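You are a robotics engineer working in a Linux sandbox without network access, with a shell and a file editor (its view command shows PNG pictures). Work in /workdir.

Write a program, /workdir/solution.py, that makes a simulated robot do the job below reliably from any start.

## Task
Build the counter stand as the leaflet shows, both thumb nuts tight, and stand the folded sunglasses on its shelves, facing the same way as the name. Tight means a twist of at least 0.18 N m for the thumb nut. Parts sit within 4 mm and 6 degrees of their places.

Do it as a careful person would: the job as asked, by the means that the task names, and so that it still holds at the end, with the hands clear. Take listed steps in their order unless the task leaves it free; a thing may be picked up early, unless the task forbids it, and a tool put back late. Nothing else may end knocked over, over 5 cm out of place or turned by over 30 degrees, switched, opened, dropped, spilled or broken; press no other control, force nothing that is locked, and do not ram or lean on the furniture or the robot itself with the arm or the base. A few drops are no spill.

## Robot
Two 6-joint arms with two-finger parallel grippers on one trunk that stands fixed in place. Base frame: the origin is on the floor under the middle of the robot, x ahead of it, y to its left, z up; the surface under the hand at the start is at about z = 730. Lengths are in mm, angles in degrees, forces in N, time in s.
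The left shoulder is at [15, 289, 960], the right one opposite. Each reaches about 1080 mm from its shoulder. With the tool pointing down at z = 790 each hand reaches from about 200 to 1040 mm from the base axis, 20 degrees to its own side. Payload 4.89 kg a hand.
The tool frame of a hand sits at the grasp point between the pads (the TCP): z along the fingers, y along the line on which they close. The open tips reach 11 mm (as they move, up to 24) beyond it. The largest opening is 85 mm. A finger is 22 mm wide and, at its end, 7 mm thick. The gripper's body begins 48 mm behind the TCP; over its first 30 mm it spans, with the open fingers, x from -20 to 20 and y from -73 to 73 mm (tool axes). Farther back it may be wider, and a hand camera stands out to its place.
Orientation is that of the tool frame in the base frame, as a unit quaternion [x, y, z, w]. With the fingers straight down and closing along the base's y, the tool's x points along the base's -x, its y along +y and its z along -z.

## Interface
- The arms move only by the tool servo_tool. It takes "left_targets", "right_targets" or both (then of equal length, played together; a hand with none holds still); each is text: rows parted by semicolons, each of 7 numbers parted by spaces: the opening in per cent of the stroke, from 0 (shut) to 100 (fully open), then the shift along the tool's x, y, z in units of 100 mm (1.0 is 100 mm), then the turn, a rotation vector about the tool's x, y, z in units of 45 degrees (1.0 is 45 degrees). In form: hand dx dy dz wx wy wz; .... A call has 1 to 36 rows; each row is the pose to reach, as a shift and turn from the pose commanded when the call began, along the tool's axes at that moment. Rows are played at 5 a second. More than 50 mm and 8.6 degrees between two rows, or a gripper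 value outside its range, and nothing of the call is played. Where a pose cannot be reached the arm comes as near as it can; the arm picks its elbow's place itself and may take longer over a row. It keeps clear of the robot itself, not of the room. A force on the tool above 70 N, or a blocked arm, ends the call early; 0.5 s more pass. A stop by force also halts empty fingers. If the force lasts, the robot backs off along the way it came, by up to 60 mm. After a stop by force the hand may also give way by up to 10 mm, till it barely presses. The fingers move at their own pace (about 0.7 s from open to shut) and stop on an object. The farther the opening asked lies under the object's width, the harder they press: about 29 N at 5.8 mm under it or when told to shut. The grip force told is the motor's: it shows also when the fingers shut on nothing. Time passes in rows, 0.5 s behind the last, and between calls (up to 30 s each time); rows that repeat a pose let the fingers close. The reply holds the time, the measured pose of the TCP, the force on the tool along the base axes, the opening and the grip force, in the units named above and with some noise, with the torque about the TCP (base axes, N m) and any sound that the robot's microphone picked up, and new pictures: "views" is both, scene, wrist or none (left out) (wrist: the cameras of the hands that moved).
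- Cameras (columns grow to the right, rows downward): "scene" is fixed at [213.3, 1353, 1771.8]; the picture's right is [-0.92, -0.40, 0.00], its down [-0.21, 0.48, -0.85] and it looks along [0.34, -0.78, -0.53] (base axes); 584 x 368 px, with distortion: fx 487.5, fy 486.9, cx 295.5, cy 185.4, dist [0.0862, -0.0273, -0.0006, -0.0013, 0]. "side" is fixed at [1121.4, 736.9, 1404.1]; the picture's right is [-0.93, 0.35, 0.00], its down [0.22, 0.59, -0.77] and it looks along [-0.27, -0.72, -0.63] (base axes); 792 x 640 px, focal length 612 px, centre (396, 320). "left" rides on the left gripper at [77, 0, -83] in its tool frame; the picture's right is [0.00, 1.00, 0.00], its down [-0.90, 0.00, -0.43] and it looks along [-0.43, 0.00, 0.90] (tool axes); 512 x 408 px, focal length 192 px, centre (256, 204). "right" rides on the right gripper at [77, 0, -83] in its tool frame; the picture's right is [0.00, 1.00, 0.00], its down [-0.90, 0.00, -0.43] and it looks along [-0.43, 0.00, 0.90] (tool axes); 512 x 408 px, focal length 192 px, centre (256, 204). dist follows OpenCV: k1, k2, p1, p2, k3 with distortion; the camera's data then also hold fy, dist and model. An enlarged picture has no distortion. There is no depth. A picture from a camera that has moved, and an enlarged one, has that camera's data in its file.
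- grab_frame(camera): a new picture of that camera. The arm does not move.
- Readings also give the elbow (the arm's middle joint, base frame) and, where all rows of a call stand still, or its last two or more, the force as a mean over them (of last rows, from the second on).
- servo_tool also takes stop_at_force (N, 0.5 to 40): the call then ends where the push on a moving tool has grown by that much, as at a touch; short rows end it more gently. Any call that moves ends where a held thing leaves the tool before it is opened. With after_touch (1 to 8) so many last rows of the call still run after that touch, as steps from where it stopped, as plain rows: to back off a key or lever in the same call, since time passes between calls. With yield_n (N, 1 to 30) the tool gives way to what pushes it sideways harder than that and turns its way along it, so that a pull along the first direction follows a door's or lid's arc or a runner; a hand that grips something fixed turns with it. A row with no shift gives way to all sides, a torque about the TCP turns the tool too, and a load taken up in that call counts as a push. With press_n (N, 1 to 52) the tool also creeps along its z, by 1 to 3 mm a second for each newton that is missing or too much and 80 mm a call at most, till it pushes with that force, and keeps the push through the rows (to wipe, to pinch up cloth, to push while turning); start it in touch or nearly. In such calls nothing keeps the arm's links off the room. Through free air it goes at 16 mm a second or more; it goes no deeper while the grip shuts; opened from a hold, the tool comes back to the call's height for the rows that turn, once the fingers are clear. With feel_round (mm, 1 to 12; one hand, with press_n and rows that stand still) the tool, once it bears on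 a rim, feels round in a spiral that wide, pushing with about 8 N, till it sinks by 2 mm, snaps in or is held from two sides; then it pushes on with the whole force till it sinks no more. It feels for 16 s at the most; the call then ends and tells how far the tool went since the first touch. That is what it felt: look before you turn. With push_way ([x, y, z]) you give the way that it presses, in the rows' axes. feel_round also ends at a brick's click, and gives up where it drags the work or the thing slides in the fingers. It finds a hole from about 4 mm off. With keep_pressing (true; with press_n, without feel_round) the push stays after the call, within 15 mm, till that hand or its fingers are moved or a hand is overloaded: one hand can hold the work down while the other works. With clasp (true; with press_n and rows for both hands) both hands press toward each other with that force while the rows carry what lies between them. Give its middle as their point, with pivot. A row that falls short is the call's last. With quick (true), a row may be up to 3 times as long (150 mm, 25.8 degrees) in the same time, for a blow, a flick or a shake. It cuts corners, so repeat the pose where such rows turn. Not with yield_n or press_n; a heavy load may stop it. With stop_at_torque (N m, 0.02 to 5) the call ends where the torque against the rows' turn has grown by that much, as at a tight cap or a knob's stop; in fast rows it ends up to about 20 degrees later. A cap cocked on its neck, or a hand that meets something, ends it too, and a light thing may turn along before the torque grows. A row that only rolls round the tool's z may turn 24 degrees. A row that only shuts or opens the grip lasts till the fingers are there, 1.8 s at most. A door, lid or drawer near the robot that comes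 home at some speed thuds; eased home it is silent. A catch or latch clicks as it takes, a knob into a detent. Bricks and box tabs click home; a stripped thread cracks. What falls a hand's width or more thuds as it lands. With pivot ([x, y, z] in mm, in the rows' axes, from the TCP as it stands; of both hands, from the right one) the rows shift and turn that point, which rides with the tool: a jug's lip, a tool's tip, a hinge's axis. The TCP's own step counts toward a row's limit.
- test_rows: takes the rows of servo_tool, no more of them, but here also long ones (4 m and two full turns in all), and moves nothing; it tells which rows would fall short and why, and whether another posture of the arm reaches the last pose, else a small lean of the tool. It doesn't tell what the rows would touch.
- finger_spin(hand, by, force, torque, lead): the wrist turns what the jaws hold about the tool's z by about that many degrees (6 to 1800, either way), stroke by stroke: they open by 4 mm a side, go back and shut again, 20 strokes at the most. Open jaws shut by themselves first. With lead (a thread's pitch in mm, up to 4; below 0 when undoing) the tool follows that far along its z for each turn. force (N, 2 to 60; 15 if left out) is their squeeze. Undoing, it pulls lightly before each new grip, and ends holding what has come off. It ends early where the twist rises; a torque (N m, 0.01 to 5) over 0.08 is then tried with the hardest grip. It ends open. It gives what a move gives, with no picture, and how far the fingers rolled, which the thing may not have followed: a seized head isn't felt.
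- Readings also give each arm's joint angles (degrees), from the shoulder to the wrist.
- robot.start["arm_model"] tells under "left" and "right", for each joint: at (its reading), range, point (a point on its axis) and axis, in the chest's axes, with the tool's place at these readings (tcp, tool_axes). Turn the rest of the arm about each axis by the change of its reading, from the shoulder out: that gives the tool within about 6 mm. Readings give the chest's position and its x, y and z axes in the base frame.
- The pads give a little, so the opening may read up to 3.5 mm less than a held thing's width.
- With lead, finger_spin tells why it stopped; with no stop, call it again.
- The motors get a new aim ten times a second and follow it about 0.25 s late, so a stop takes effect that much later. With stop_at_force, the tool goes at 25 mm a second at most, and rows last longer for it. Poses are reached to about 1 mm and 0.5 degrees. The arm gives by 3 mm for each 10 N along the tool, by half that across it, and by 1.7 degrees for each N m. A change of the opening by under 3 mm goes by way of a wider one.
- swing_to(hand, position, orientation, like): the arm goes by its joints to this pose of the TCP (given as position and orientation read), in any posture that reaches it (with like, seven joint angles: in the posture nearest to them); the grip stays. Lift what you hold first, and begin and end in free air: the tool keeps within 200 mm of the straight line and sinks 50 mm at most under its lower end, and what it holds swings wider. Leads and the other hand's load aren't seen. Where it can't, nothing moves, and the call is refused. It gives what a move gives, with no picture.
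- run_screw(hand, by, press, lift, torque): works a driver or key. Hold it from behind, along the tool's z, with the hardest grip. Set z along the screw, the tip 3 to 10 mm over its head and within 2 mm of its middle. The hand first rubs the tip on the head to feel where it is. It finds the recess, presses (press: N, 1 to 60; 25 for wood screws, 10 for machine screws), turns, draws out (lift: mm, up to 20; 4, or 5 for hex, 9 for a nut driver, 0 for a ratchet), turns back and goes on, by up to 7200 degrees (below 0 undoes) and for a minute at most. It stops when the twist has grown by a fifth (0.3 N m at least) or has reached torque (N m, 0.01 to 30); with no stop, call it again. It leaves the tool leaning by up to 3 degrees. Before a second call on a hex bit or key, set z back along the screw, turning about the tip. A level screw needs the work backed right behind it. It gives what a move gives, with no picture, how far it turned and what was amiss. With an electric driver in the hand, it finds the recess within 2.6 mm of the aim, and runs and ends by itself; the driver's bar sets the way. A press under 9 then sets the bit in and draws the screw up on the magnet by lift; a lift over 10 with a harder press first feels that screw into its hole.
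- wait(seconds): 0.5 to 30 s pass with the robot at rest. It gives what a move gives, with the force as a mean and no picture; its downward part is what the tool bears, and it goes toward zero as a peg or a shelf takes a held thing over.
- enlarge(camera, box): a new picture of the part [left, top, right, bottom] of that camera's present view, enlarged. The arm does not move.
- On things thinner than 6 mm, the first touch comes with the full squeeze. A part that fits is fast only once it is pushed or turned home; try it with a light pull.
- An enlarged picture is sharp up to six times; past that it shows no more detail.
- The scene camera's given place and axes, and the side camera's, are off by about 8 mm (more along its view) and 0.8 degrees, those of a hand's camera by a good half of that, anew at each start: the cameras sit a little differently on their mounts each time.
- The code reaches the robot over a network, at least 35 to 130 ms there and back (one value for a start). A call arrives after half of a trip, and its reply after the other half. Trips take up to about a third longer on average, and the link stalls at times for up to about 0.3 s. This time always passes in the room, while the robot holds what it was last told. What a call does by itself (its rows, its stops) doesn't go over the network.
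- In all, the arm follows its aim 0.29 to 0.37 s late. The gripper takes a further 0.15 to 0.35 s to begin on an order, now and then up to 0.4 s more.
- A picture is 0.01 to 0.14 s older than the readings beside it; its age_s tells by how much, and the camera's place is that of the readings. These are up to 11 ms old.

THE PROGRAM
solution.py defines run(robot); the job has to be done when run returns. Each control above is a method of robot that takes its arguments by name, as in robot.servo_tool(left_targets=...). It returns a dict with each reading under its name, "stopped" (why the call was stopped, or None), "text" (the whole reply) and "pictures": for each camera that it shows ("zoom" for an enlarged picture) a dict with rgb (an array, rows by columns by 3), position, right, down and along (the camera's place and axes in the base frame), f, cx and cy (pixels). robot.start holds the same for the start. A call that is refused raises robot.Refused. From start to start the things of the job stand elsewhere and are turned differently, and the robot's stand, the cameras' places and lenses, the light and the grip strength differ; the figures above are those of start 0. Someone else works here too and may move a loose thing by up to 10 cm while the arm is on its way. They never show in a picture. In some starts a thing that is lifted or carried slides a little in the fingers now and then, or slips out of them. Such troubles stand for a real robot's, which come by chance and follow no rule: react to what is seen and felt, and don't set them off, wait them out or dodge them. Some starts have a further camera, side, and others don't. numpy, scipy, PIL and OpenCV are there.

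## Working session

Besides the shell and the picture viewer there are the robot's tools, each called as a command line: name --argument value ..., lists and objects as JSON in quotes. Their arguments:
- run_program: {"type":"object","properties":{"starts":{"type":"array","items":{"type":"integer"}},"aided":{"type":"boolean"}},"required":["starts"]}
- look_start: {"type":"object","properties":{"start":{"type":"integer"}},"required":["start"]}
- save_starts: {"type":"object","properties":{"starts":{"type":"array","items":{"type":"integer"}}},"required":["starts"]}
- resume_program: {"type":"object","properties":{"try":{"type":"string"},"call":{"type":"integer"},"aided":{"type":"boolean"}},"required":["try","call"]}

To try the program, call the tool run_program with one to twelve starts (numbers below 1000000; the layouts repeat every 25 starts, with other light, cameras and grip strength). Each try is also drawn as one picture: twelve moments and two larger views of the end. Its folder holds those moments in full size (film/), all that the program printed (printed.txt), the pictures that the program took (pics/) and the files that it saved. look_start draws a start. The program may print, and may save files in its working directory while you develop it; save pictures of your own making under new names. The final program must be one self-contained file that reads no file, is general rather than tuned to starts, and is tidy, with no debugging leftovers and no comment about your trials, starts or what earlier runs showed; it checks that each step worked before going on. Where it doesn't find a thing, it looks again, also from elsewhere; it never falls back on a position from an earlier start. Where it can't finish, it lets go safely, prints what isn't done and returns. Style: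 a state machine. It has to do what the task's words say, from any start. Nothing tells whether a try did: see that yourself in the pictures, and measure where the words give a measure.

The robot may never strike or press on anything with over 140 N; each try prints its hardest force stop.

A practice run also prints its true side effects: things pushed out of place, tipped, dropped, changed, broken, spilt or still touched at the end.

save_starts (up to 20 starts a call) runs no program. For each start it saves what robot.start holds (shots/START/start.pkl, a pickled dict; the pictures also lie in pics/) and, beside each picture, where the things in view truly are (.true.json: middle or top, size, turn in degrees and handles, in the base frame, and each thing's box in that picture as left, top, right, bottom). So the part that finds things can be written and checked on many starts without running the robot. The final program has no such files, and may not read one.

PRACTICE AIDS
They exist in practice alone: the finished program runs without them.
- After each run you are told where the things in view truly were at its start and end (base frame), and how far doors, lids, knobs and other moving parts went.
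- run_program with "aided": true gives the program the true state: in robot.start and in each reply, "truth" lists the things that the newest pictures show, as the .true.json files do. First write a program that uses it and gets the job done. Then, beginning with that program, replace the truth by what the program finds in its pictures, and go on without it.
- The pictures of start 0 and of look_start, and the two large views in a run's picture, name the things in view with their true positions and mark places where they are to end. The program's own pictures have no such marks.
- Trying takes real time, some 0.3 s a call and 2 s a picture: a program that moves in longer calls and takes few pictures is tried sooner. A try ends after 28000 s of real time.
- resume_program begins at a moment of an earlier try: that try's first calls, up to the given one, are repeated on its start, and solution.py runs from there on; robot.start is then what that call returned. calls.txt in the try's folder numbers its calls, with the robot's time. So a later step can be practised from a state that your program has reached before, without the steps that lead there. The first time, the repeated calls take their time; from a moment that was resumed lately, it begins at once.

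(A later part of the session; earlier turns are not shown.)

```bash
cd /workdir && cat src/a_geometry.py src/b_arm.py src/c_parts.py
```

```text
"""Builds the counter stand and stands the sunglasses on it.

Lengths are in mm, angles in degrees, forces in N. A frame is a 4 x 4 matrix; a box is the
matrix that maps the cube [-1, 1]^3 onto it. Leading array axes broadcast throughout.
"""
import copy
import functools
import itertools
from dataclasses import dataclass, field, replace

import cv2
import numpy as np
from scipy.spatial import ConvexHull
from scipy.spatial.transform import Rotation

# ---------------------------------------------------------------------------- geometry

X, Y, Z = np.eye(3)
CUBE = np.array(list(itertools.product((-1.0, 1.0), repeat=3)))
inv = np.linalg.inv


def frame(place=(0, 0, 0), turn=(0, 0, 0)):
    """Frames from places and rotation vectors."""
    place, turn = np.broadcast_arrays(np.asarray(place, float), np.asarray(turn, float))
    axes = Rotation.from_rotvec(np.radians(turn).reshape(-1, 3)).as_matrix()
    out = np.zeros(place.shape[:-1] + (4, 4))
    out[..., :3, :3] = axes.reshape(place.shape[:-1] + (3, 3))
    out[..., :3, 3] = place
    out[..., 3, 3] = 1
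    return out


def about(axis, angles):
    return frame(turn=np.multiply.outer(angles, axis))


def along(axis, lengths):
    return frame(np.multiply.outer(lengths, axis))


def frame_of_axes(place, x, y, z):
    out = frame(place)
    out[:3, :3] = Rotation.from_matrix(np.column_stack([x, y, z])).as_matrix()
    return out


def place_of(frames):
    return frames[..., :3, 3]


def turn_of(frames):
    vectors = Rotation.from_matrix(frames[..., :3, :3].reshape(-1, 3, 3)).as_rotvec()
    return np.degrees(vectors).reshape(frames.shape[:-2] + (3,))


def length(vectors):
    return np.linalg.norm(vectors, axis=-1)


def unit(vectors):
    return vectors / np.maximum(length(vectors), 1e-9)[..., None]


def apart(a, b):
    """Distance and angle between frames."""
    step = inv(a) @ b
    return length(place_of(step)), length(turn_of(step))


def close(a, b, distance, angle):
    return np.all(np.less(apart(a, b), (distance, angle)))


def blend(a, b, shares):
    """Frames on the straight way from a to b."""
    step = inv(a) @ b
    return a @ frame(np.multiply.outer(shares, place_of(step)), np.multiply.outer(shares, turn_of(step)))


def carry(frames, points):
    """Points (n x 3) taken out of each of the frames."""
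    return points @ np.swapaxes(frames[..., :3, :3], -1, -2) + frames[..., None, :3, 3]


def box(*spans):
    """A box from its span along each axis: (low, high), or half its size about zero."""
    low, high = np.array([s if np.ndim(s) else (-s, s) for s in spans], float).T
    out = np.diag([*(high - low) / 2, 1.0])
    out[:3, 3] = (low + high) / 2
    return out


def bar(start, end, half_width, half_thickness):
    """A box between two points (y, z), half_width wide along x."""
    dy, dz = np.subtract(end, start)
    lie = frame((0, *start), X * np.degrees(np.arctan2(dz, dy)))
    return lie @ box(half_width, (0, np.hypot(dy, dz)), half_thickness)


def clearance(groups, obstacles, enough=30.0):
    """The least gap between each group of boxes and the obstacles, at most `enough`."""
    shape, groups = groups.shape[:-3], groups.reshape((-1,) + groups.shape[-3:])
    least = np.full(len(groups), float(enough))
    if not len(groups) or not len(obstacles):
        return least.reshape(shape)
    middle, extent = place_of(groups), np.abs(groups[..., :3, :3]).sum(-1) + enough
    for obstacle in obstacles:
        spread = np.abs(obstacle[:3, :3]).sum(-1)
        group, member = np.nonzero((np.abs(middle - obstacle[:3, 3]) < extent + spread).all(-1))
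        if len(group):
            np.minimum.at(least, group, gap(groups[group, member], obstacle))
    return least.reshape(shape)


def gap(boxes, other):
    """The gaps between boxes and one other box, by separating axes (below zero: overlap)."""
    half = length(other[:3, :3].T)
    axes = other[:3, :3] / half
    offset = (place_of(boxes) - other[:3, 3]) @ axes
    edges = np.swapaxes(boxes[:, :3, :3], 1, 2) @ axes
    own = unit(edges)
    fixed = np.broadcast_to(np.eye(3), own.shape)
    normals = np.concatenate([own, fixed, unit(np.cross(own[:, :, None], fixed[:, None])).reshape(-1, 9, 3)], 1)
    gaps = (np.abs(normals @ offset[..., None])[..., 0] - np.abs(normals) @ half
            - np.abs(normals @ np.swapaxes(edges, 1, 2)).sum(-1))
    return np.where(length(normals) > 0.5, gaps, -np.inf).max(1)


def first_hit(starts, rays, boxes):
    """After how many of its own lengths each ray meets a box (inf: never)."""
    nearest = np.full(np.broadcast_shapes(starts.shape, rays.shape)[:-1], np.inf)
    for inverse in inv(boxes):
        origin, way = carry(inverse, starts), rays @ inverse[:3, :3].T
        way = np.where(np.abs(way) < 1e-9, 1e-9, way)
        low, high = (-1 - origin) / way, (1 - origin) / way
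        enter, leave = np.maximum(np.minimum(low, high).max(-1), 0), np.maximum(low, high).min(-1)
        nearest = np.where(enter < leave, np.minimum(nearest, enter), nearest)
    return nearest


def hidden(eyes, points, boxes, slack=0.8):
    """Whether boxes lie between each eye and the points, ending over `slack` short of them."""
    rays = eyes[..., None, :] - points
    return first_hit(points + slack * unit(rays), rays, boxes) < 1


def grown(boxes, margin):
    out = boxes.copy()
    out[..., :3, :3] *= 1 + margin / np.linalg.norm(boxes[..., :3, :3], axis=-2, keepdims=True)
    return out


# ---------------------------------------------------------------------------- the arms

UPPER_ARM, FOREARM, WRIST_OFFSET, WRIST_LINK, HAND_LENGTH = 425.0, 392.0, 134.0, 100.0, 242.0
JOINT_LOW = np.array([-120, -70, 12, -55, 18, -170])
JOINT_HIGH = np.array([120, 105, 155, 262, 162, 170])
STROKE = 85.0
TABLE_HEIGHT = 730.0
CAMERA_MOUNT = frame_of_axes((77, 0, -83), Y, (-0.9027, 0, -0.4303), (-0.4303, 0, 0.9027))
TRUNK = box((-150, 150), 520, (0, 820))


def finger_reach(opening):
    """How far the finger tips stand beyond the TCP."""
    return np.sqrt(57.15 ** 2 - (opening / 2 - 5.5) ** 2) - 32.85


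@functools.cache
def gripper_boxes(opening):
    """The gripper in the tool frame; the two pads come first."""
    y, tip = opening / 2, finger_reach(opening)
    knuckle = (57 + 0.07 * opening, -63 - 0.28 * opening)
    finger = np.array([box(11, (y, y + 7), (tip - 38, tip)),
                       bar((y + 7, tip - 24), (y + 24, tip - 51), 13, 5),
                       box(14, (y + 1, y + 30), (tip - 57, tip - 40)),
                       bar((y + 25, tip - 51), knuckle, 14, 7),
                       bar((13, -77), (y + 7, tip - 46), 20, 6)])
    fingers = np.stack([finger, about(Z, 180) @ finger], 1).reshape(-1, 4, 4)
    body = [box(20, 63, (-92, -62)), box(31, 36, (-80, -60)), box(38, 42, (-150, -78)),
            box((-56, -30), 18, (-124, -84)), box((37, 75), 8, (-130, -102)), CAMERA_MOUNT @ box(15, 15, (-30, -3))]
    return np.concatenate([fingers, body])


class Arm:
    """One arm: its kinematics, its readings and the pose that it was last told.

    `load` is the thing in its hand, `grip` the grip meant for it and `hold` the tool's frame as seen in the thing's.
    """

    def __init__(self, name, start):
        self.name = name
        self.side = 1 if name == "left" else -1
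        chest = np.round(start["chest position"])
        self.base = chest + start["arm_model"][name]["point"][0]
        self.camera_error = np.zeros(6)
        self.table_tone = np.zeros(3, np.float32)
        self.landmarks = []
        self.offsets = []
        self.load = self.grip = self.hold = None
        self.read(start)
        self.command = self.tool
        self.opening = STROKE

    def read(self, reply):
        def value(key):
            return np.array(reply[f"{self.name}_{key}"], float)

        self.reading = frame(value("position"), np.degrees(Rotation.from_quat(value("orientation")).as_rotvec()))
        self.joints = np.delete(value("joint angles"), 2)
        self.width, self.squeeze = float(value("gripper_width")), float(value("finger_force"))
        self.force, self.torque = value("force"), value("torque")

    @property
    def holding(self):
        return self.width > 1.5 and self.squeeze > 2.5

    @property
    def tool(self):
        """The measured tool frame, made to agree with the places that the hand camera reports."""
        return frame(np.mean(self.offsets[-12:], 0) if self.offsets else (0, 0, 0)) @ self.reading

    def solve(self, tools):
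        """Joint angles for tool frames, and their distance from the limits (below zero: out of reach)."""
        x, z = tools[..., :3, 0], tools[..., :3, 2]
        wrist = place_of(tools) - HAND_LENGTH * z - self.base
        radius = np.maximum(length(wrist[..., :2]), WRIST_OFFSET + 1)
        heading = np.arctan2(wrist[..., 1], wrist[..., 0]) + self.side * np.arcsin(WRIST_OFFSET / radius)
        ahead = np.stack([np.cos(heading), np.sin(heading), 0 * heading], -1)
        bend = np.arccos(np.clip(-self.side * (z * np.cross(Z, ahead)).sum(-1), -1, 1))
        pitch = np.arctan2(-z[..., 2], (z * ahead).sum(-1))
        link = np.sin(pitch)[..., None] * ahead + np.cos(pitch)[..., None] * Z
        rest = wrist - WRIST_LINK * link
        out, up = (rest * ahead).sum(-1), rest[..., 2]
        cosine = (out ** 2 + up ** 2 - UPPER_ARM ** 2 - FOREARM ** 2) / (2 * UPPER_ARM * FOREARM)
        elbow = np.arccos(np.clip(cosine, -1, 1))
        shoulder = np.arctan2(out, up) - np.arctan2(FOREARM * np.sin(elbow), UPPER_ARM + FOREARM * np.cos(elbow))
        roll = np.arctan2(self.side * (np.cross(link, x) * z).sum(-1), -(link * x).sum(-1))
        joints = np.degrees(np.stack([-self.side * heading, shoulder, elbow,
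                                      shoulder + elbow + np.pi / 2 - pitch, bend, roll], -1))
        return joints, np.minimum(joints - JOINT_LOW, JOINT_HIGH - joints).min(-1)

    def links(self, joints):
        """The tool frames for joint angles, and the boxes of the arm's links."""
        q, s = np.moveaxis(joints, -1, 0), self.side
        upper = frame(self.base) @ about(Z, -s * q[0]) @ about(Y, q[1])
        fore = upper @ along(Z, UPPER_ARM) @ about(Y, q[2])
        wrist = fore @ along(Z, FOREARM) @ about(Y, 90 - q[3])
        hand = wrist @ frame((0, -s * WRIST_OFFSET, WRIST_LINK)) @ about(Z, s * (q[4] - 90)) @ about(Y, 90)
        tools = hand @ about(Z, -s * q[5]) @ along(Z, HAND_LENGTH)
        inward = along(Y, -s * WRIST_OFFSET)
        boxes = [upper @ inward @ box(62, 68, (-60, UPPER_ARM + 60)), fore @ box(62, 68, 62),
                 fore @ box(46, 52, (0, FOREARM + 46)), wrist @ box(46, 75, 46),
                 wrist @ inward @ box(44, 52, (-62, 60)), hand @ box(44, 44, (-62, 95))]
        return tools, np.stack(boxes, -3)

    def boxes(self, joints, hand_boxes):
        """The boxes of the arm's links and of what rides on its tool frame."""
        tools, links = self.links(joints)
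        return np.concatenate([links, tools[..., None, :, :] @ hand_boxes], -3)

    def body(self):
        """The boxes of the arm and its gripper as they stand."""
        return self.boxes(self.solve(self.tool)[0], gripper_boxes(min(round(self.width), STROKE)))


# ---------------------------------------------------------------------------- the parts
# Each part's frame has its origin at the bottom, z up and the front towards -y.

PICK_SLACK, RELEASE_SLACK = 18.0, 10.0


@dataclass(eq=False)
class Grip:
    """A way to hold a part: the tool frame in the part's frame."""
    tool: np.ndarray
    width: float
    cost: float = 0.0
    spot: tuple = (0, 0, 0)
    slack: float = PICK_SLACK
    skew: np.ndarray = field(default_factory=frame)

    def opening(self, releasing=False):
        return min(self.width + (min(self.slack, RELEASE_SLACK) if releasing else self.slack), STROKE)

    def taken(self):
        """The grip as the hand comes to it, before the closing fingers turn the part square."""
        return replace(self, tool=self.skew @ self.tool)


def grips_across(axis, width, spots, bites, cost=0.0, leans=range(-180, 180, 15)):
    """Grips that close along `axis` on the spots (place, cost), with the tips `bites` past them."""
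    start = frame_of_axes((0, 0, 0), np.cross(axis, -Z), axis, -Z)
    turns = (start @ about(Y, list(leans))[:, None] @ about(Z, [0, 180])).reshape(-1, 4, 4)
    return [Grip(tool, width, cost + extra + 0.04 * (max(bites) - bite), spot)
            for spot, extra in spots for bite in bites
            for tool in frame(spot) @ turns @ along(Z, bite - finger_reach(width))]


def tools_of(grips):
    return np.array([grip.tool for grip in grips]).reshape(-1, 4, 4)


def prism(radius, span, sides=12):
    """Boxes whose union is a regular prism about z, with its corners at the radius."""
    slab = box(radius * np.cos(np.pi / sides), radius * np.sin(np.pi / sides), span)
    return list(about(Z, np.arange(sides // 2) * 360 / sides) @ slab)


def inside(points, boxes):
    if not len(boxes):
        return np.zeros(len(points), bool)
    return (np.abs(carry(inv(boxes), points)) < 1).all(-1).any(0)


def steps_along(half, spacing):
    """Evenly spread points on the line from -half to half."""
    count = int(np.ceil(2 * length(half) / spacing))
    return np.outer((np.arange(count) + 0.5) / count * 2 - 1, half)


def box_edges(solids, hollows=(), spacing=3.0):
    """The outer edges of the solids less the hollows: rows of a point and the normals on its two sides."""
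    rows = []
    for shape, axis in itertools.product([*solids, *hollows], range(3)):
        way, first, second = np.roll(shape[:3, :3].T, -axis, 0)
        signs = np.array(list(itertools.product((-1, 1), repeat=2)))
        for corner in signs @ [first, second]:
            points = shape[:3, 3] + corner + steps_along(way, spacing)
            probes = [points + 0.2 * side for side in signs @ unit(np.array([first, second]))]
            filled = np.array([inside(probe, solids) & ~inside(probe, hollows) for probe in probes])
            normals = -signs[filled.argmax(0), :, None] * unit(np.array([first, second]))
            rows.append(np.concatenate([points[:, None], normals], 1)[filled.sum(0) == 1])
    return np.concatenate(rows)


def rim_edges(middle, first, second, facing, outer=1, count=32, power=2.0):
    """The edge of an oval with the given half axes, on a face with the normal `facing`. A higher power squares it."""
    angles = np.linspace(0, 2 * np.pi, count, endpoint=False)
    axes, rays = np.array([first, second]), np.column_stack([np.cos(angles), np.sin(angles)])
    points = rays / np.linalg.norm(rays, power, axis=1, keepdims=True)
    normals = unit(np.sign(points) * np.abs(points) ** (power - 1) / length(axes) @ unit(axes))
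    return np.stack([middle + points @ axes, outer * normals, np.tile(facing, (count, 1))], 1)


def limb_edges(radius, heights):
    """The lines on a cylinder about z that can form its outline."""
    turns = about(Z, np.arange(0, 360, 15))[:, :3, :3]
    normals = about(Z, [-7.5, 7.5])[:, :3, 0]
    return np.concatenate([np.array([(radius, 0, z), *normals]) @ np.swapaxes(turns, 1, 2) for z in heights])


def box_faces(solids, spacing):
    """The surface of the solids: rows of a point and its normal, as long as the area that it stands for."""
    rows = []
    for shape, axis, sign in itertools.product(solids, range(3), (-1, 1)):
        out, first, second = np.roll(shape[:3, :3].T, -axis, 0)
        grid = (steps_along(first, spacing)[:, None] + steps_along(second, spacing)).reshape(-1, 3)
        points = shape[:3, 3] + sign * out + grid
        normal = sign * unit(out) * length(first) * length(second) / len(grid)
        rows += [(point, normal) for point in points[~inside(points + 0.2 * unit(normal), solids)]]
    return np.array(rows)


class Shape:
    """What is known of one kind of thing: its solids, its looks and the ways to hold it."""

    def __init__(self, solids, colour, edges=None, faces=None, hull=None, grips=(), symmetry=1):
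        self.solids = np.array(solids)
        self.colour = colour
        self.hull = self.solids if hull is None else np.array(hull)
        self.corners = carry(self.hull, CUBE).reshape(-1, 3)
        self.middle = (self.corners.min(0) + self.corners.max(0)) / 2
        self.radius = length(self.corners - self.middle).max()
        self.edges = box_edges(solids) if edges is None else edges
        self.faces = box_faces(solids, self.radius / 10) if faces is None else faces
        self.tall = np.ptp(self.corners[:, 2]) > 60
        self.turns = about(Z, np.arange(symmetry) * 360 / symmetry)
        self.grips = self.admitted(grips)

    def admitted(self, grips):
        """The grips at which nothing but the pads meets the part."""
        if not grips:
            return []
        opened = np.array([gripper_boxes(grip.opening()) for grip in grips])
        shut = np.array([gripper_boxes(grip.width)[2:] for grip in grips])
        boxes = np.concatenate([opened, along(Z, -20) @ opened, shut], 1)
        tools = tools_of([grip.taken() for grip in grips])
        return list(itertools.compress(grips, clearance(tools[:, None] @ boxes, self.hull, 2) > 0.5))

    def rests(self):
        """The ways in which the part may come to lie on a level surface, upright first."""
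        volumes = np.abs(np.linalg.det(self.solids))
        centre = volumes @ place_of(self.solids) / volumes.sum()
        planes = ConvexHull(carry(self.solids, CUBE).reshape(-1, 3)).equations
        heights = -planes @ (*centre, 1)
        rests = [frame()]
        for height, (*down, offset) in sorted(zip(heights, planes.tolist())):
            stable = height < 40 and (planes @ (*(centre + height * np.array(down)), 1)).max() < 1e-3
            if stable and all(((rest @ self.turns)[:, 2, :3] @ down).min() > -0.85 for rest in rests):
                turn = Rotation.align_vectors([-Z], [down])[0].as_rotvec(degrees=True)
                rests.append(frame(-offset * Z, turn))
        return rests


def post(height):
    spots = [((0, 0, height - 14), 0), ((0, 0, height - 30), 0.15)] + [((0, 0, 60), 0.5)] * (height > 100)
    tenon = [((0, 0, height + 10), 0)]
    grips = [grip for axis in (X, Y) for grip in
             grips_across(axis, 18, spots, [10]) + grips_across(axis, 10.6, tenon, [6], 1.0)]
    body = [box(7, 7, (0, 3)), box(9, 9, (3, height)), box(5.5, 5.5, (height, height + 16.3)),
            box(3.8, 3.8, (height + 16.3, height + 19))]
    edges = np.concatenate([box_edges(body, spacing=2.5), limb_edges(2.85, height + np.arange(21, 30, 1.5))])
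    hull = [box(9, 9, (0, height)), box(5.3, 5.3, (height, height + 18)), box(2.8, 2.8, (height + 17, height + 31))]
    return Shape(body, "maple", edges, hull=hull, grips=grips, symmetry=4)


def stud():
    """The end of a post, in the frame of the nut that is tight on it."""
    edges = np.concatenate([limb_edges(2.85, np.arange(1, 9.5, 0.4)), rim_edges(11 * Z, 2.1 * X, 2.1 * Y, Z, count=16)])
    return Shape(prism(2.6, (0, 9)) + prism(1.9, (9, 11)), None, edges)


def upright():
    spots = [((0, 0, 162), 0), ((0, 0, 140), 0.2), ((0, 0, 105), 0.6)]
    body = [box(7, 7, (0, 3)), box(9, 9, (3, 175)), box(7, 7, (175, 178))]
    return Shape(body, "black", box_edges(body, [box((2.5, 9), 2.6, (28, 175))]), hull=[box(9, 9, (0, 178))],
                 grips=grips_across(Y, 18, spots, [10]) + grips_across(X, 18, spots, [10], 0.1))


def shelf():
    lips = [box(79, span, (6, 12)) for span in ((-54, -50.5), (-21.5, -18))]
    solids = [box(12, 12, (0, 20)), box(13.3, (-18, 12), (0, 6)), box(79, (-54, -18), (0, 6)), *lips]
    grips = (grips_across(X, 24, [((0, 0, 14), 0)], [2, 6])
             + grips_across(Y, 66, [((0, -21, 8), 0)], [-1, 2, 5], 0.3)
             + grips_across(Y, 36, [((x, -36, 8), 0) for x in (-60, -36, 36, 60)], [-1, 2, 5], 3.0))
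    return Shape(solids, "black", box_edges(solids, [box(6.2, 6.2, (0, 20))], 2.5), grips=grips)


def nut():
    grips = grips_across(Y, 27.3, [((0, 0, 10), 0)], [5], 3.0, range(90, 271, 15))
    for lean in range(-60, 61, 10):
        bite = (11 - 11 * np.sin(np.radians(abs(lean)))) / np.cos(np.radians(lean))
        grips += grips_across(Y, 27.3, [((0, 0, 15), 0)], [bite], abs(lean) / 40, [lean])
    rims = [(16, 13.7, Z, 1), (4.5, 13.7, -Z, 1), (0, 8.3, -Z, 1), (16, 3.2, Z, -1), (0, 3.2, -Z, -1)]
    edges = [rim_edges(z * Z, radius * X, radius * Y, facing, outer) for z, radius, facing, outer in rims]
    return Shape(prism(13.5, (4.5, 16)) + prism(8, (0, 4.5)), "brass", np.concatenate(edges + [limb_edges(13.7, range(6, 16))]),
                 hull=[box(13.6, 13.6, (5, 16)), box(9, 9, (0, 5))], grips=grips, symmetry=14)


def mirror():
    spots = [((0, 0, 116), 0)] + [((x, 0, 116), 0.3) for x in (-22, 22)] + [
        ((x, 0, z), 0.8) for x in (-44, 44) for z in (116, 70)]
    rim = [((x, 0, 124), 0.6) for x in (-32, 32)]
    grips = grips_across(Y, 4, spots, [10]) + grips_across(Y, 4, rim, [7], leans=range(-70, 71, 5))
    return Shape([box(58.5, 2, (0, 130))], None, grips=grips, symmetry=2)


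def board():
    spots = [((x, 0, 19), abs(x) / 50) for x in (-62, -30, 0, 30, 62)]
    return Shape([box(80, 14, (0, 32))], "maple", grips=grips_across(Y, 28, spots, [2, 10]))


def sunglasses(colour, height, squareness):
    temple = np.array([bar((0, 32.5), (92, 32), 1.5, 3.5), bar((92, 32), (125, 3), 1.5, 3)])
    frame_parts = along(Z, height / 2 - 21.5) @ np.array([
        *frame((70, 11, 0), 87.7 * Z) @ temple, *frame((-70, 6, 0), -87.5 * Z) @ temple, box(7, 3, (24.5, 33.5)),
        box((65, 71.5), 3, (26.5, 37)), box((-71.5, -65), 3, (26.5, 37)), box((67, 70), (3, 9.5), (29, 36))])
    rims = [rim_edges((x, y, height / 2), (30.5 - inset) * X, (height / 2 - inset) * Z, np.sign(y) * Y, outer, 32, squareness)
            for x in (-36, 36) for y in (-2.5, 2.5) for inset, outer in ((0, 1), (5, -1))]
    edges = np.concatenate(rims + [box_edges(frame_parts, spacing=5)])
    faces = np.concatenate([np.stack([edges[:, 0] - 1.5 * edges[:, 3 - side], edges[:, side]], 1) for side in (1, 2)])
    lenses = [frame((x, 0, height / 2)) @ box(wide, 1, high) for x in (-36, 36) for wide, high in ((24, 7), (15, 14))]
    spots = [((x, 6.5, 32), abs(x) / 100) for x in (-54, -36, 0, 36, 54)]
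    grips = grips_across(Y, 19, spots, [10])
    grips += [replace(grip, slack=8, cost=grip.cost + 0.8) for grip in grips]
    return Shape([*frame_parts, *lenses], colour, edges, faces, grips=grips,
                 hull=[box(71.5, (-3, 16), (27, 43)), box(66, (-3, 16), (0, 27))])


def socket_block(size, places, colour):
    """A slab with square holes; the colour "pit" is that of the holes."""
    slab = [box(size[0] / 2, size[1] / 2, (0, size[2]))]
    holes = [frame((x, y, size[2])) @ box(9.2, 9.2, (-1, 0)) for x, y in places]
    edges = np.concatenate([box_edges(slab, spacing=6), box_edges(slab, holes, 1.6)[len(box_edges(slab, spacing=1.6)):]])
    return Shape(slab, colour, edges, box_faces(holes, 5) if colour == "pit" else None)


def pads():
    """The light plates of the open fingers, in the tool frame, with the edges that face the camera."""
    tip = finger_reach(STROKE)
    plates = list(about(Z, [0, 180]) @ box(11, STROKE / 2 + np.array([1.7, 6.8]), (tip - 36.9, tip - 2.8)))
    edges = box_edges(plates, spacing=1.0)
    return Shape(plates, None, edges[edges[:, 0, 0] > 10.9])


def easel():
    sheet = [about(X, -30) @ box(210, (0, 3), (0, 308))]
    stand = [bar((156, 262), (280, 0), 210, 2), box(209, (64, 230), (0, 100))]
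    return Shape(sheet + stand, "paper", box_edges(sheet, spacing=12), box_faces(sheet, 22))


FOOT_HOLES = np.array([(-88, -6), (88, -6), (-62, 48), (62, 48)], float)
FOOT_HEIGHT = 36.0
FOOT = socket_block((340, 140, FOOT_HEIGHT), FOOT_HOLES, "pit")
BLOCK = socket_block((160, 204, 26), [(-45, -71.5), (45, -71.5), (-45, 3.5), (45, 3.5)], "slate")
BLOCK_PLACES = [("short post", frame((-45, -71.5, 6))), ("long post", frame((45, -71.5, 6))), ("mirror", frame((0, 81, 6))),
                ("upright", frame((-45, 3.5, 6))), ("upright", frame((45, 3.5, 6), 180 * Z))]
NAME_FIELD = np.array([[(x, -14, z) for x in range(-52, 53)] for z in range(10, 23)], float)
SHORT_POST, LONG_POST, STUD, UPRIGHT, SHELF, NUT = post(70), post(125), stud(), upright(), shelf(), nut()
MIRROR, BOARD, EASEL, PADS = mirror(), board(), easel(), pads()
SHAPES = {"easel": EASEL, "foot": FOOT, "block": BLOCK, "short post": SHORT_POST, "long post": LONG_POST,
          "upright": UPRIGHT, "mirror": MIRROR, "orange glasses": sunglasses("orange", 44, 3.6), "nut": NUT, "board": BOARD,
          "shelf": SHELF, "white glasses": sunglasses("white", 42, 2.25)}


@dataclass(eq=False)
class Thing:
    """A thing on the table, or on its `carrier`, from which it comes free when lifted by `rise`."""
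    name: str
    pose: np.ndarray
    carrier: "Thing" = None
    rise: float = 15.0

    @property
    def shape(self):
        return SHAPES[self.name]

    @property
    def corners(self):
        return carry(self.pose, self.shape.corners)

    @property
    def hull(self):
        return self.pose @ self.shape.hull

    def move_to(self, place):
        self.pose, self.carrier, self.rise = place.pose, place.carrier, place.rise


@dataclass(eq=False)
class Step:
    """One part going to its seat (in the foot's frame), which it enters `entry` higher up.

    `supports` are the numbers of the steps whose parts it goes on, if not on the foot.
    """
    name: str
    seat: np.ndarray
    entry: float
    supports: tuple = ()


STEPS = [Step("short post", frame((-88, -6, 8)), 28), Step("long post", frame((88, -6, 8)), 28),
         Step("shelf", frame((-88, -6, 78)), 31, (0,)), Step("shelf", frame((88, -6, 133)), 31, (1,)),
         Step("nut", frame((-88, -6, 98)), 11, (2,)), Step("nut", frame((88, -6, 153)), 11, (3,)),
         Step("upright", frame((-62, 48, 8)), 28), Step("upright", frame((62, 48, 8), 180 * Z), 28),
         Step("mirror", frame((0, 48, 36)), 150, (6, 7)), Step("board", frame((0, 48, 174)), 12, (6, 7)),
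         Step("orange glasses", frame((-88, -48.5, 84)), 6, (2,)),
         Step("white glasses", frame((88, -48.5, 139)), 6, (3,))]
```

```bash
cd /workdir && cat src/d_vision.py
```

```text
# ---------------------------------------------------------------------------- vision

FRAME_SIZE = np.array([512, 408])
FOCAL = 191.8
EDGE_WAYS = 8
FOUND = 0.2
CAMERA_DOUBT = np.array([5, 5, 5, 0.6, 0.6, 0.6])
CONTRASTS = {"brass": ("black", "slate"), "orange": ("black", "slate"), "maple": ("black", "slate"),
             "black": ("maple",), "white": ("black", "maple")}


def ramp(values, zero, one):
    return np.clip((values - zero) / (one - zero), 0, 1)


def all_of(*shares):
    return np.minimum.reduce(shares)


def shifted(shifts):
    """Frames from rows of three shifts and three turns."""
    return frame(shifts[..., :3], shifts[..., 3:])


def sample(image, pixels):
    """The image's values between its pixels."""
    rows = pixels.reshape(-1, pixels.shape[-2], 2).astype(np.float32)
    values = cv2.remap(image, rows, None, cv2.INTER_LINEAR, borderMode=cv2.BORDER_REPLICATE)
    return values.reshape(pixels.shape[:-1] + image.shape[2:])


def tangents_of(edges):
    return unit(np.cross(edges[:, 1], edges[:, 2]))


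def showing(edges, eyes):
    """How plainly edges show from the eyes (in their own frame): 1 on the outline, less on a crease."""
    first, second = (eyes @ edges[:, side].T > (edges[:, 0] * edges[:, side]).sum(-1) for side in (1, 2))
    return (first ^ second) + np.float32(0.5) * (first & second & ((edges[:, 1] * edges[:, 2]).sum(-1) < 0.7))


class Picture:
    """A picture from a hand camera, with the boxes of the robot that may hide things in it."""

    def __init__(self, data, arm, screens):
        self.rgb, self.arm, self.screens = data["rgb"], arm, screens
        self.mount = frame_of_axes(data["position"], data["right"], data["down"], data["along"])
        self.focal, self.centre = data["f"], np.array([data["cx"], data["cy"]]) - 0.5
        self.size = np.array(self.rgb.shape[1::-1])
        self.tool = self.mount @ inv(CAMERA_MOUNT)
        self.smooth = cv2.GaussianBlur(self.rgb.astype(np.float32), (0, 0), 0.8) + 6
        self.tone = np.log(self.smooth)

    @property
    def camera(self):
        return self.mount @ shifted(self.arm.camera_error)

    def pixels(self, local):
        """Where points in the camera's frame show."""
        return self.focal * local[..., :2] / np.maximum(local[..., 2:], 1) + self.centre

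    def project(self, points):
        return self.pixels(carry(inv(self.camera), points))

    def within(self, pixels, margin=3):
        return ((pixels > margin) & (pixels < self.size - 1 - margin)).all(-1)

    def rays(self, pixels):
        local = np.concatenate([(pixels - self.centre) / self.focal, np.ones_like(pixels[..., :1])], -1)
        return local @ self.camera[:3, :3].T

    def depths(self, boxes):
        """The depth of the nearest box at each pixel."""
        grid = np.stack(np.meshgrid(*(np.arange(1.5, size, 4) for size in self.size)), -1)
        depths = np.full(grid.shape[:2], 1e4, np.float32)
        for shape, corners in zip(boxes, carry(inv(self.camera) @ boxes, CUBE)):
            if corners[:, 2].max() > 0:
                pixels = self.pixels(corners) / 4
                (left, top), (right, bottom) = np.clip([pixels.min(0) - 1, pixels.max(0) + 2], 0, 1e4).astype(int)
                part = np.s_[top:bottom, left:right]
                depths[part] = np.minimum(depths[part], first_hit(self.camera[None, :3, 3], self.rays(grid[part]), shape[None]))
        return cv2.resize(cv2.erode(depths, np.ones((2, 2))), self.size, interpolation=cv2.INTER_NEAREST)

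    def tint(self, colour):
        """For each pixel, from 0 to 1, how well it fits a material. Colours count relative to the table's."""
        red, light, blue = np.moveaxis(self.tone - self.arm.table_tone, -1, 0)
        red, blue = red - light, blue - light
        match colour:
            case "table":
                return all_of(ramp(abs(blue), 0.07, 0.045), ramp(abs(red), 0.05, 0.03), ramp(light, -0.7, -0.5))
            case "maple":
                return all_of(ramp(red - blue, 0.08, 0.14), ramp(red, 0.025, 0.05), ramp(blue, -0.33, -0.25), ramp(red, 0.22, 0.15))
            case "slate":
                return all_of(ramp(blue - red, 0.16, 0.23), ramp(light, -1.5, -1.2))
            case "black":
                glossy = all_of(ramp(blue, 0.02, 0.045), ramp(light, -0.1, -0.3), ramp(blue - red, 0.23, 0.17))
                return np.maximum(all_of(ramp(light, -0.8, -1.2), ramp(blue, -0.1, 0)), glossy)
            case "brass":
                glaring = all_of(ramp(light, 0.2, 0.3), ramp(blue, -0.04, -0.09), ramp(red, 0.04, 0.02))
                return np.maximum(all_of(ramp(blue, -0.17, -0.33), ramp(red + 0.15 * blue, 0.22, 0.14)), glaring)
            case "orange":
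                return ramp(red + 0.15 * blue, 0.14, 0.3)
            case "paper":
                paper = all_of(ramp(blue, 0.025, 0.045), ramp(light, -0.7, -0.5), ramp(blue - red, 0.15, 0.11))
                return cv2.morphologyEx(cv2.medianBlur(paper, 5), cv2.MORPH_CLOSE, self.disc(90))
            case "white":
                plain = cv2.morphologyEx(cv2.GaussianBlur(blue, (0, 0), 1.5), cv2.MORPH_OPEN, self.disc(40))
                return all_of(ramp(blue - np.clip(plain, -0.02, 0.03), 0.015, 0.04), ramp(light, -0.95, -0.7))
            case "pit":
                depth = cv2.morphologyEx(light, cv2.MORPH_BLACKHAT, self.disc(40))
                return all_of(ramp(depth, 0.1, 0.3), ramp(blue, 0.06, 0.02), ramp(red, 0.08, 0.05))

    def disc(self, size):
        """A patch that covers about `size` of the table."""
        return np.ones([int(size * self.focal / (self.mount[2, 3] - TABLE_HEIGHT)) | 1] * 2, np.uint8)

    def relief(self):
        """The picture scaled so that its grain has slopes of about 1, and less where it is bright."""
        grain = max(np.percentile(np.abs(np.gradient(self.smooth, axis=1)), 35), 0.12)
        return np.log(self.smooth + 100) * np.float32(100 / grain)

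    def edge_distances(self):
        """For each of the ways an edge can run, each pixel's distance from the nearest such edge."""
        dx, dy = (cv2.Sobel(self.relief, cv2.CV_32F, *order) for order in ((1, 0), (0, 1)))
        edges = cv2.Canny(dx.astype(np.int16), dy.astype(np.int16), 36, 72, L2gradient=True) > 0
        ways = np.arctan2(2 * (dx * dy).sum(-1), (dx ** 2 - dy ** 2).sum(-1)) / 2 + np.pi / 2
        near = [edges & (np.cos(2 * (ways - k * np.pi / EDGE_WAYS)) > 0.75) for k in range(EDGE_WAYS)]
        return np.array([cv2.distanceTransform((~mask).astype(np.uint8), cv2.DIST_L2, 3) for mask in near])

    def edge_matches(self, edges, pose, reach, boxes):
        """Seeks the plain edges of a thing within `reach`: their points, normals, image places and weights."""
        eye = place_of(self.camera)
        points = carry(pose, edges[:, 0])
        pixels = self.project(points)
        ways = self.project(points + tangents_of(edges) @ pose[:3, :3].T) - pixels
        scales = self.focal / np.maximum((points - eye) @ self.camera[:3, 2], 1)
        weights = showing(edges, place_of(inv(pose) @ self.camera)) * self.within(pixels, 5) * length(ways) / scales
        live = weights > 0.15
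        live[live] = ~hidden(eye, points[live], boxes)
        if not live.any():
            return None
        pixels, ways, scales = pixels[live], unit(ways[live]), scales[live]
        normals, span = ways[:, ::-1] * (1, -1), np.maximum(reach * scales, 2.0)
        shares = np.linspace(-1, 1, 25)
        line = pixels[:, None] + np.multiply.outer(span, shares)[..., None] * normals[:, None]
        low, high = (sum(sample(self.relief, line + (aside * ways + side * normals)[:, None]) for aside in (-1.5, 0, 1.5))
                     for side in (-0.5, 0.5))
        slopes = length(high - low) / 3
        before, middle, after = slopes[:, :-2], slopes[:, 1:-1], slopes[:, 2:]
        merits = ((middle > before) & (middle >= after) & (middle > 4.5)) * np.sqrt(middle) * np.exp(-shares[1:-1] ** 2)
        best = np.arange(len(line)), merits.argmax(1)
        fine = (before - after)[best] / np.minimum(2 * (before + after - 2 * middle)[best], -1e-9)
        offsets = span * (shares[1:-1][best[1]] + np.clip(fine, -0.5, 0.5) * (shares[1] - shares[0]))
        found = (merits[best] > 0) * ramp(middle[best], 3, 25)
        return Matches(self, edges[live, 0], normals / np.hypot(0.25 * scales, 0.45)[:, None],
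                       pixels + offsets[:, None] * normals, weights[live], found)


@dataclass
class Matches:
    """Points on a thing's edges and where a picture shows them. The normals scale pixels to likely errors.

    `anchor` is the thing's pose, where that is known.
    """
    picture: Picture
    points: np.ndarray
    normals: np.ndarray
    pixels: np.ndarray
    weights: np.ndarray
    found: np.ndarray
    anchor: np.ndarray = None

    def errors(self, poses, camera_errors=None):
        poses = poses if self.anchor is None else self.anchor
        cameras = self.picture.camera if camera_errors is None else self.picture.mount @ shifted(camera_errors)
        local = carry(inv(cameras) @ poses, self.points)
        return ((self.picture.pixels(local) - self.pixels) * self.normals).sum(-1)


class View:
    """A picture made ready to judge poses of one shape by its colour and its edges."""

    def __init__(self, picture, shape, depths, bare):
        """`depths` are those of the other things; `bare` marks where the background is plain."""
        self.picture, self.shape, self.depths = picture, shape, depths
        gain = 2 * picture.tint(shape.colour) - 1 if shape.colour else 0 * depths
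        self.gain = np.where(bare, gain, np.minimum(gain, 0.2))
        self.edge_gain = np.where(bare, 1, 0.6).astype(np.float32)
        self.spill = np.maximum(gain, 0) * bare
        self.keep(shape.edges, shape.faces, np.zeros((0, 3)))

    def keep(self, edges, faces, halo):
        """Takes samples of the shape's edges and faces, and of the points round it, to judge by."""
        rng = np.random.default_rng(0)
        self.edges, self.faces, self.halo = (rng.permutation(rows)[:240].astype(np.float32) for rows in (edges, faces, halo))
        self.mean_area = length(self.shape.faces[:, 1]).sum() / 4 * len(self.faces) / len(faces)

    def focus(self, pose):
        """Leaves out what the shape itself hides at about this pose, and adds points just beyond its outline."""
        eye, solids = place_of(inv(pose) @ self.picture.camera), self.shape.solids
        edges, faces = (rows[~hidden(eye, rows[:, 0] + 1.5 * unit(rows[:, 1:].sum(1)), solids)]
                        for rows in (self.shape.edges, self.shape.faces))
        halo = edges[:, 0] + (2 + 2 * length(eye) / self.picture.focal) * unit(edges[:, 1:].sum(1))
        if len(edges) and len(faces):
            self.keep(edges, faces, halo[np.isinf(first_hit(eye[None], halo - eye, grown(solids, 1)))])

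    def proposals(self, rest, count, rng):
        """Shifts over the table that put some point of the resting shape on a patch of its colour."""
        pixels = np.argwhere(self.gain > 0.4)[:, ::-1].astype(float)
        if not len(pixels):
            return np.zeros((0, 6))
        rays, points = self.picture.rays(rng.choice(pixels, count)), carry(rest, rng.choice(self.faces[:, 0], count))
        eye, yaws = place_of(self.picture.camera), rng.uniform(-180, 180, count)
        places = eye + rays * (points - eye)[:, 2:] / rays[:, 2:] - carry(about(Z, yaws), points[:, None])[:, 0]
        return np.column_stack([places, 0 * yaws, 0 * yaws, yaws])

    def locate(self, relative, points):
        """For each pose and point: the ray's slopes, the depth, the pixel's index and whether it is in sight."""
        picture = self.picture
        x, y, depth = np.moveaxis(relative[:, :3, :3] @ points.T + relative[:, :3, 3:], 1, 0)
        depth = np.maximum(depth, 1)
        slopes, seen, index = (x / depth, y / depth), depth > 20, 0
        for slope, centre, size, stride in zip(slopes, picture.centre, picture.size, (1, picture.size[0])):
            pixel = (slope * float(picture.focal) + float(centre + 0.5)).astype(np.int32)
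            seen &= (pixel > 1) & (pixel < size - 2)
            index = index + pixel * np.int32(stride)
        index *= seen
        return slopes, depth, index, seen & (depth < self.depths.take(index) + 3)

    def agreement(self, poses, tolerance):
        """For each pose: how much speaks for it, and how much of the shape is in sight (about 1 if all)."""
        relative = (inv(self.picture.camera) @ poses).astype(np.float32)
        middles = carry(relative, self.shape.middle[None])[:, 0]
        margin = -0.7 * self.shape.radius * self.picture.focal / np.maximum(middles[:, 2:], 20)
        live = self.picture.within(self.picture.pixels(middles), margin)
        scores, relative = np.zeros((2, len(poses))), relative[live]
        eyes = place_of(inv(relative))

        (right, down), depth, index, seen = self.locate(relative, self.edges[:, 0])
        dx, dy, dz = np.moveaxis(relative[:, :3, :3] @ tangents_of(self.edges).T, 1, 0)
        dx, dy = dx - dz * right, dy - dz * down
        bins = (np.arctan2(dy, dx) * (EDGE_WAYS / np.pi) + 2 * EDGE_WAYS + 0.5).astype(np.int32) % EDGE_WAYS
        distances = self.picture.edge_distances.take(bins * self.depths.size + index)
        hits = np.maximum(1 - distances / (float(tolerance * self.picture.focal) / depth + 1.5), -0.3)
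        weights = showing(self.edges, eyes) * np.hypot(dx, dy)
        weights *= seen / (weights.sum(1, keepdims=True) + 1e-9)
        scores[:, live] = (weights * hits * self.edge_gain.take(index)).sum(1), weights.sum(1)

        *_, index, seen = self.locate(relative, self.faces[:, 0])
        areas = seen * np.maximum(eyes @ self.faces[:, 1].T - (self.faces[:, 0] * self.faces[:, 1]).sum(-1), 0)
        scale = 1 / (self.mean_area * length(middles[live]))
        scores[:, live] += scale * (areas * self.gain.take(index)).sum(1), scale * areas.sum(1)

        *_, index, seen = self.locate(relative, self.halo)
        scores[0, live] -= (seen * self.spill.take(index)).sum(1) / (len(self.halo) + 1)
        return scores / 2


@dataclass
class Guess:
    """A shape's supposed pose, and how far it may be off along and about the axes of a pivot."""
    shape: Shape
    pose: np.ndarray
    pivot: np.ndarray
    doubt: np.ndarray

    def poses(self, shifts):
        return self.pivot @ shifted(shifts) @ inv(self.pivot) @ self.pose

    def search(self, views, shifts=None, scatter=None):
        """The shift that the views speak for most, by random search from the given or from likely shifts."""
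        rng = np.random.default_rng(1)
        doubt = np.asarray(self.doubt, float)
        if shifts is None:
            shifts, scatter = rng.normal(size=(600, 6)) * doubt * np.linspace(0, 1.5, 600)[:, None], doubt * 0.4
        shifts = shifts[:, None]
        for chains, share in ((60, 1), (30, 0.8), (16, 0.6), (10, 0.45), (6, 0.3), (4, 0.2), (2, 0.12), (1, 0.1), (1, 0)):
            flat = shifts.reshape(-1, 6)
            tolerance = 1 + share * min(np.max(scatter), 4)
            poses = self.poses(flat)
            gains, sights = sum(view.agreement(poses, tolerance) for view in views)
            scores = (gains / (sights + 0.4) - 0.004 * ((flat / np.maximum(doubt, 1e-6)) ** 2).sum(1)).reshape(shifts.shape[:2])
            best = shifts[np.arange(len(shifts)), scores.argmax(1)][np.argsort(-scores.max(1))]
            cells = np.round(best / (6 * share * scatter + 1e-3))
            best = best[np.sort(np.unique(cells, axis=0, return_index=True)[1])[:chains]]
            count = 10 + 100 // chains
            shifts = best[:, None] + rng.normal(size=(len(best), count, 6)) * scatter * share * (np.arange(count) > 0)[:, None]
        return best[0]

    def matches(self, picture, pose, reach, boxes):
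        screens = np.concatenate([picture.screens, boxes, pose @ self.shape.solids])
        return picture.edge_matches(self.shape.edges, pose, reach, screens)

    def adjust(self, matches, shift, reach, arms=()):
        """Fits the shift to the matches, and with it the errors of the cameras of `arms`. Also gives the misses."""
        doubt = np.concatenate([self.doubt] + [CAMERA_DOUBT] * len(arms))
        values = np.concatenate([shift] + [arm.camera_error for arm in arms])
        count = sum(len(match.points) for match in matches)
        matches = matches + [match for arm in arms for match in arm.landmarks]
        probes = np.vstack([0 * doubt, 0.01 * np.eye(len(doubt))])
        weights = np.concatenate([match.weights * match.found for match in matches])
        for _ in range(4):
            shifts, *cameras = np.split(values + probes, len(arms) + 1, 1)
            poses, cameras = self.poses(shifts), dict(zip(arms, cameras))
            errors = np.concatenate([match.errors(poses, cameras.get(match.picture.arm)) for match in matches], 1)
            slopes = (errors[1:] - errors[0]) * 100 * doubt[:, None]
            trust = 0.15 * weights / (1 + (errors[0] / reach) ** 2) ** 1.5
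            values -= doubt * np.linalg.solve((slopes * trust) @ slopes.T + np.eye(len(doubt)),
                                              slopes @ (trust * errors[0]) + values / np.maximum(doubt, 1e-9))
        for arm, error in zip(arms, values[6:].reshape(-1, 6)):
            arm.camera_error = error
        return values[:6], errors[0, :count]

    def polish(self, pictures, boxes, shift, reaches=(2.5, 1.5, 1, 1), arms=()):
        """Draws the shape's edges onto those in the pictures."""
        quality = 0.0
        for reach in reaches:
            matches = list(filter(None, (self.matches(picture, self.poses(shift), reach, boxes) for picture in pictures)))
            if matches:
                shift, misses = self.adjust(matches, shift, reach, arms)
                hits = (np.concatenate([match.found for match in matches]) > 0) & (np.abs(misses) < 2)
                quality = np.average(hits, weights=np.concatenate([match.weights for match in matches]))
        return Fit(self.poses(shift), quality)


@dataclass
class Fit:
    """A measured pose, the share of its edges that were found, how well it agrees and how much of it shows."""
    pose: np.ndarray
    quality: float = 0.0
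    agreement: float = 0.0
    sight: float = 0.0

    @property
    def worth(self):
        return self.agreement * min(2 * self.sight, 1)

    @property
    def plausible(self):
        return self.worth > 0.12


class Scene:
    """The table and the things on it, and the ways to find them in pictures."""

    def __init__(self):
        self.table = TABLE_HEIGHT
        self.table_outline = None
        self.things = []

    def named(self, name):
        return [thing for thing in self.things if thing.name == name]

    @property
    def foot(self):
        return self.named("foot")[0]

    def solids(self, *without):
        return np.concatenate([np.zeros((0, 4, 4))] + [t.pose @ t.shape.solids for t in self.things if t not in without])

    def find_table(self, pictures):
        """Learns the table's colour in each camera, and its outline."""
        grid = np.stack(np.meshgrid(np.arange(400.0, 1500, 5), np.arange(-1100.0, 1100, 5), self.table), -1)[:, :, 0]
        middle = grid[(np.abs(grid - (850, -50, self.table)) < (200, 450, 1)).all(-1)]
        for arm in {picture.arm for picture in pictures}:
            own = [(picture, picture.project(middle)) for picture in pictures if picture.arm is arm]
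            tones = np.concatenate([sample(picture.tone, pixels[None])[0, picture.within(pixels)] for picture, pixels in own])
            arm.table_tone = np.median(tones - tones[:, 1:2], 0) + np.median(tones[:, 1])
        top = np.max([sample(p.tint("table"), p.project(grid)) * p.within(p.project(grid)) for p in pictures], 0)
        top = cv2.morphologyEx((top > 0.5).astype(np.uint8), cv2.MORPH_OPEN, np.ones((7, 7)))
        _, labels, sizes, _ = cv2.connectedComponentsWithStats(top)
        self.table_outline = cv2.convexHull(grid[labels == 1 + sizes[1:, -1].argmax(), :2].astype(np.float32))

    def table_mask(self, picture):
        """Where a picture shows the table top, or things in front of it."""
        corners = np.insert(self.table_outline[:, 0], 2, self.table, 1)
        local = carry(inv(picture.camera), np.concatenate(np.linspace(corners, np.roll(corners, 1, 0), 20)))
        mask = np.zeros(picture.size[::-1], np.uint8)
        if (local[:, 2] > 15).sum() > 2:
            cv2.fillConvexPoly(mask, cv2.convexHull(picture.pixels(local[local[:, 2] > 15]).astype(np.int32)), 1)
        return cv2.erode(mask, np.ones((9, 9))) > 0

    def views(self, shape, pictures, *without):
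        """The pictures made ready for a shape, allowing for all things but those named."""
        unlike = CONTRASTS.get(shape.colour, ()) + ("pit",)
        plain = [thing for thing in self.things if thing.shape.colour in unlike]
        rest = [thing for thing in self.things if thing not in plain]
        aloft = shape in (EASEL, PADS) or any(picture.arm.load in without for picture in pictures)
        views = []
        for picture in pictures:
            robot = picture.depths(picture.screens)
            clutter, backdrop = (picture.depths(self.solids(*without, *others)) for others in (plain, rest))
            bare = (clutter > 5000) & ((robot > 5000) | ("black" in unlike))
            if not aloft:
                bare &= self.table_mask(picture) | (backdrop < 5000)
            views.append(View(picture, shape, np.minimum.reduce([robot, clutter, backdrop]), bare))
        return views

    def find(self, shape, pictures, *without, rests=(np.eye(4),)):
        """The best place for a shape anywhere on the table, lying in one of the given ways."""
        views = self.views(shape, pictures, *without)
        areas = np.array([(view.gain > 0.4).sum() for view in views]) ** 0.5
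        rng, fits = np.random.default_rng(2), []
        for rest in rests:
            rest = frame((*-carry(rest, shape.middle[None])[0, :2], self.table)) @ rest
            shifts = np.concatenate([view.proposals(rest, int(3000 * area / (areas.sum() + 1e-9)) + 1, rng)
                                     for view, area in zip(views, areas)])
            if len(shifts):
                guess = Guess(shape, rest, along(Z, self.table), (1e4, 1e4, 0, 0, 0, 1e4))
                size = 3 + shape.radius / 25
                shift = guess.search(views, shifts * (1, 1, 0, 0, 0, 1), np.array([size, size, 0, 0, 0, 80 * size / shape.radius]))
                fits.append(self.confirm(self.resting(shape, guess.poses(shift), 5), views, without))
        return max(fits, key=lambda fit: fit.worth, default=Fit(frame()))

    def resting(self, shape, pose, doubt):
        """The guess that a shape lies on the table near a pose."""
        pivot = frame(carry(pose, shape.middle[None])[0])
        return Guess(shape, pose, pivot, np.array([doubt, doubt, 0, 0, 0, min(60 * doubt / shape.radius, 20)]))

    def confirm(self, guess, views, without):
        views = [copy.copy(view) for view in views if view.agreement(guess.pose[None], 1)[1, 0] > 0]
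        if not views:
            return Fit(guess.pose)
        for view in views:
            view.focus(guess.pose)
        fit = guess.polish([view.picture for view in views], self.solids(*without), guess.search(views))
        score, fit.sight = sum(view.agreement(fit.pose[None], 1)[:, 0] for view in views)
        fit.agreement = score / max(fit.sight, 0.05)
        return fit

    def measure(self, guess, pictures, *without):
        """The pose near a guess that the pictures show."""
        return self.confirm(guess, self.views(guess.shape, pictures, *without), without)

    def expected(self, thing, doubt):
        """The guess that a thing is still about where it was."""
        if not thing.carrier:
            return self.resting(thing.shape, thing.pose, doubt)
        return Guess(thing.shape, thing.pose, thing.pose @ along(Z, 14), np.array([doubt, doubt, doubt, 1.5, 1.5, 2]))

    def riders(self, thing):
        return [other for other in self.things if other.carrier is thing]

    def relocate(self, thing, pictures, fallen=False):
        """Brings the poses of a thing and of its riders up to date. Tells whether the pictures show it."""
        riders = self.riders(thing)
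        fit = self.measure(self.expected(thing, 3), pictures, thing)
        if fit.worth < 0.4 and (fallen or fit.sight > 0.3 and not thing.carrier):
            elsewhere = self.find(thing.shape, pictures, thing, *riders, rests=thing.shape.rests[:None if fallen else 1])
            if elsewhere.worth > max(fit.worth + 0.12, FOUND):
                fit, thing.carrier, thing.rise = elsewhere, None, Thing.rise
                fit.pose = min(fit.pose @ about(Z, [0, 180] if thing.name in ("block", "board") else [0]),
                               key=lambda pose: apart(pose, thing.pose)[1])
        if fit.plausible:
            for rider in riders:
                rider.pose = fit.pose @ inv(thing.pose) @ rider.pose
            thing.pose = fit.pose
        return fit.plausible

    def lacking(self, name):
        wanted = max(1, sum(step.name == name for step in STEPS))
        return wanted - len(self.named(name))

    def discover(self, name, pictures, rests=1):
        """Adds the things of a name that are still lacking, as far as the pictures show them."""
        for _ in range(self.lacking(name)):
            fit = self.find(SHAPES[name], pictures, rests=SHAPES[name].rests[:rests])
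            if fit.worth > FOUND:
                self.things.append(Thing(name, fit.pose))
                if name == "block":
                    self.unpack(self.things[-1], pictures)

    def unpack(self, block, pictures):
        """Adds the parts that stand in the block, which also tell which way round it is."""
        options = []
        for pose in block.pose @ about(Z, [0, 180]):
            parts = [Thing(name, pose @ place, block, 26) for name, place in BLOCK_PLACES]
            fits = [self.measure(self.expected(part, 1.5), pictures) for part in parts]
            options.append((sum(fit.worth for fit in fits), pose, parts, fits))
        _, block.pose, parts, fits = max(options, key=lambda option: option[0])
        self.things += [replace(part, pose=fit.pose) for part, fit in zip(parts, fits) if fit.agreement > 0]

    def find_pads(self, picture):
        """Finds a hand's own pads in its picture, as landmarks for the fit of its camera's error."""
        picture.screens = picture.screens[:0]
        guess = Guess(PADS, picture.tool, picture.tool, CAMERA_DOUBT)
        fit = self.measure(guess, [picture])
        if fit.quality > 0.7:
            match = guess.matches(picture, fit.pose, 1, picture.screens)
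            picture.arm.landmarks = [replace(match, weights=8 * match.weights, anchor=picture.tool)]

    def calibrate(self, pictures):
        """Fits the errors of the hand cameras, and the foot's pose, to pictures of the foot."""
        foot, boxes = self.foot, self.solids(self.foot)
        arms = list(dict.fromkeys(picture.arm for picture in pictures))
        guess = Guess(FOOT, foot.pose, foot.pose, np.array([10, 10, 3, 0.05, 0.05, 3]))
        singles = [(picture, self.measure(self.resting(FOOT, foot.pose, 6), [picture], foot)) for picture in pictures]
        matches = [guess.matches(picture, fit.pose, 3, boxes) for picture, fit in singles if fit.plausible]
        shift = guess.adjust(matches, np.zeros(6), 12, arms)[0] if matches else np.zeros(6)
        fit = guess.polish(pictures, boxes, shift, (6, 4, 3, 2, 1.5, 1, 1), arms)
        foot.pose = fit.pose
        return fit.quality > 0.5

    def lettering(self, board, pose, pictures):
        """How far the pictures speak for the name being on the front of a board at a pose (below zero: against)."""
        points, votes = carry(pose, NAME_FIELD), 0.0
        for picture in pictures:
            eye, pixels = place_of(picture.camera), picture.project(points)
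            facing = unit(points.mean((0, 1)) - eye) @ pose[:3, 1]
            screens = np.concatenate([picture.screens, self.solids(board)])
            seen = picture.within(pixels).all(0) & ~hidden(eye, points[6], screens)
            if facing > 0.35 and seen.mean() > 0.4:
                light = sample(picture.tone, pixels)[:, seen, 1].mean(0)
                votes += np.clip(np.median(np.abs(light[4:] - light[:-4])) / 0.018 - 1, -1, 1)
        return votes
```

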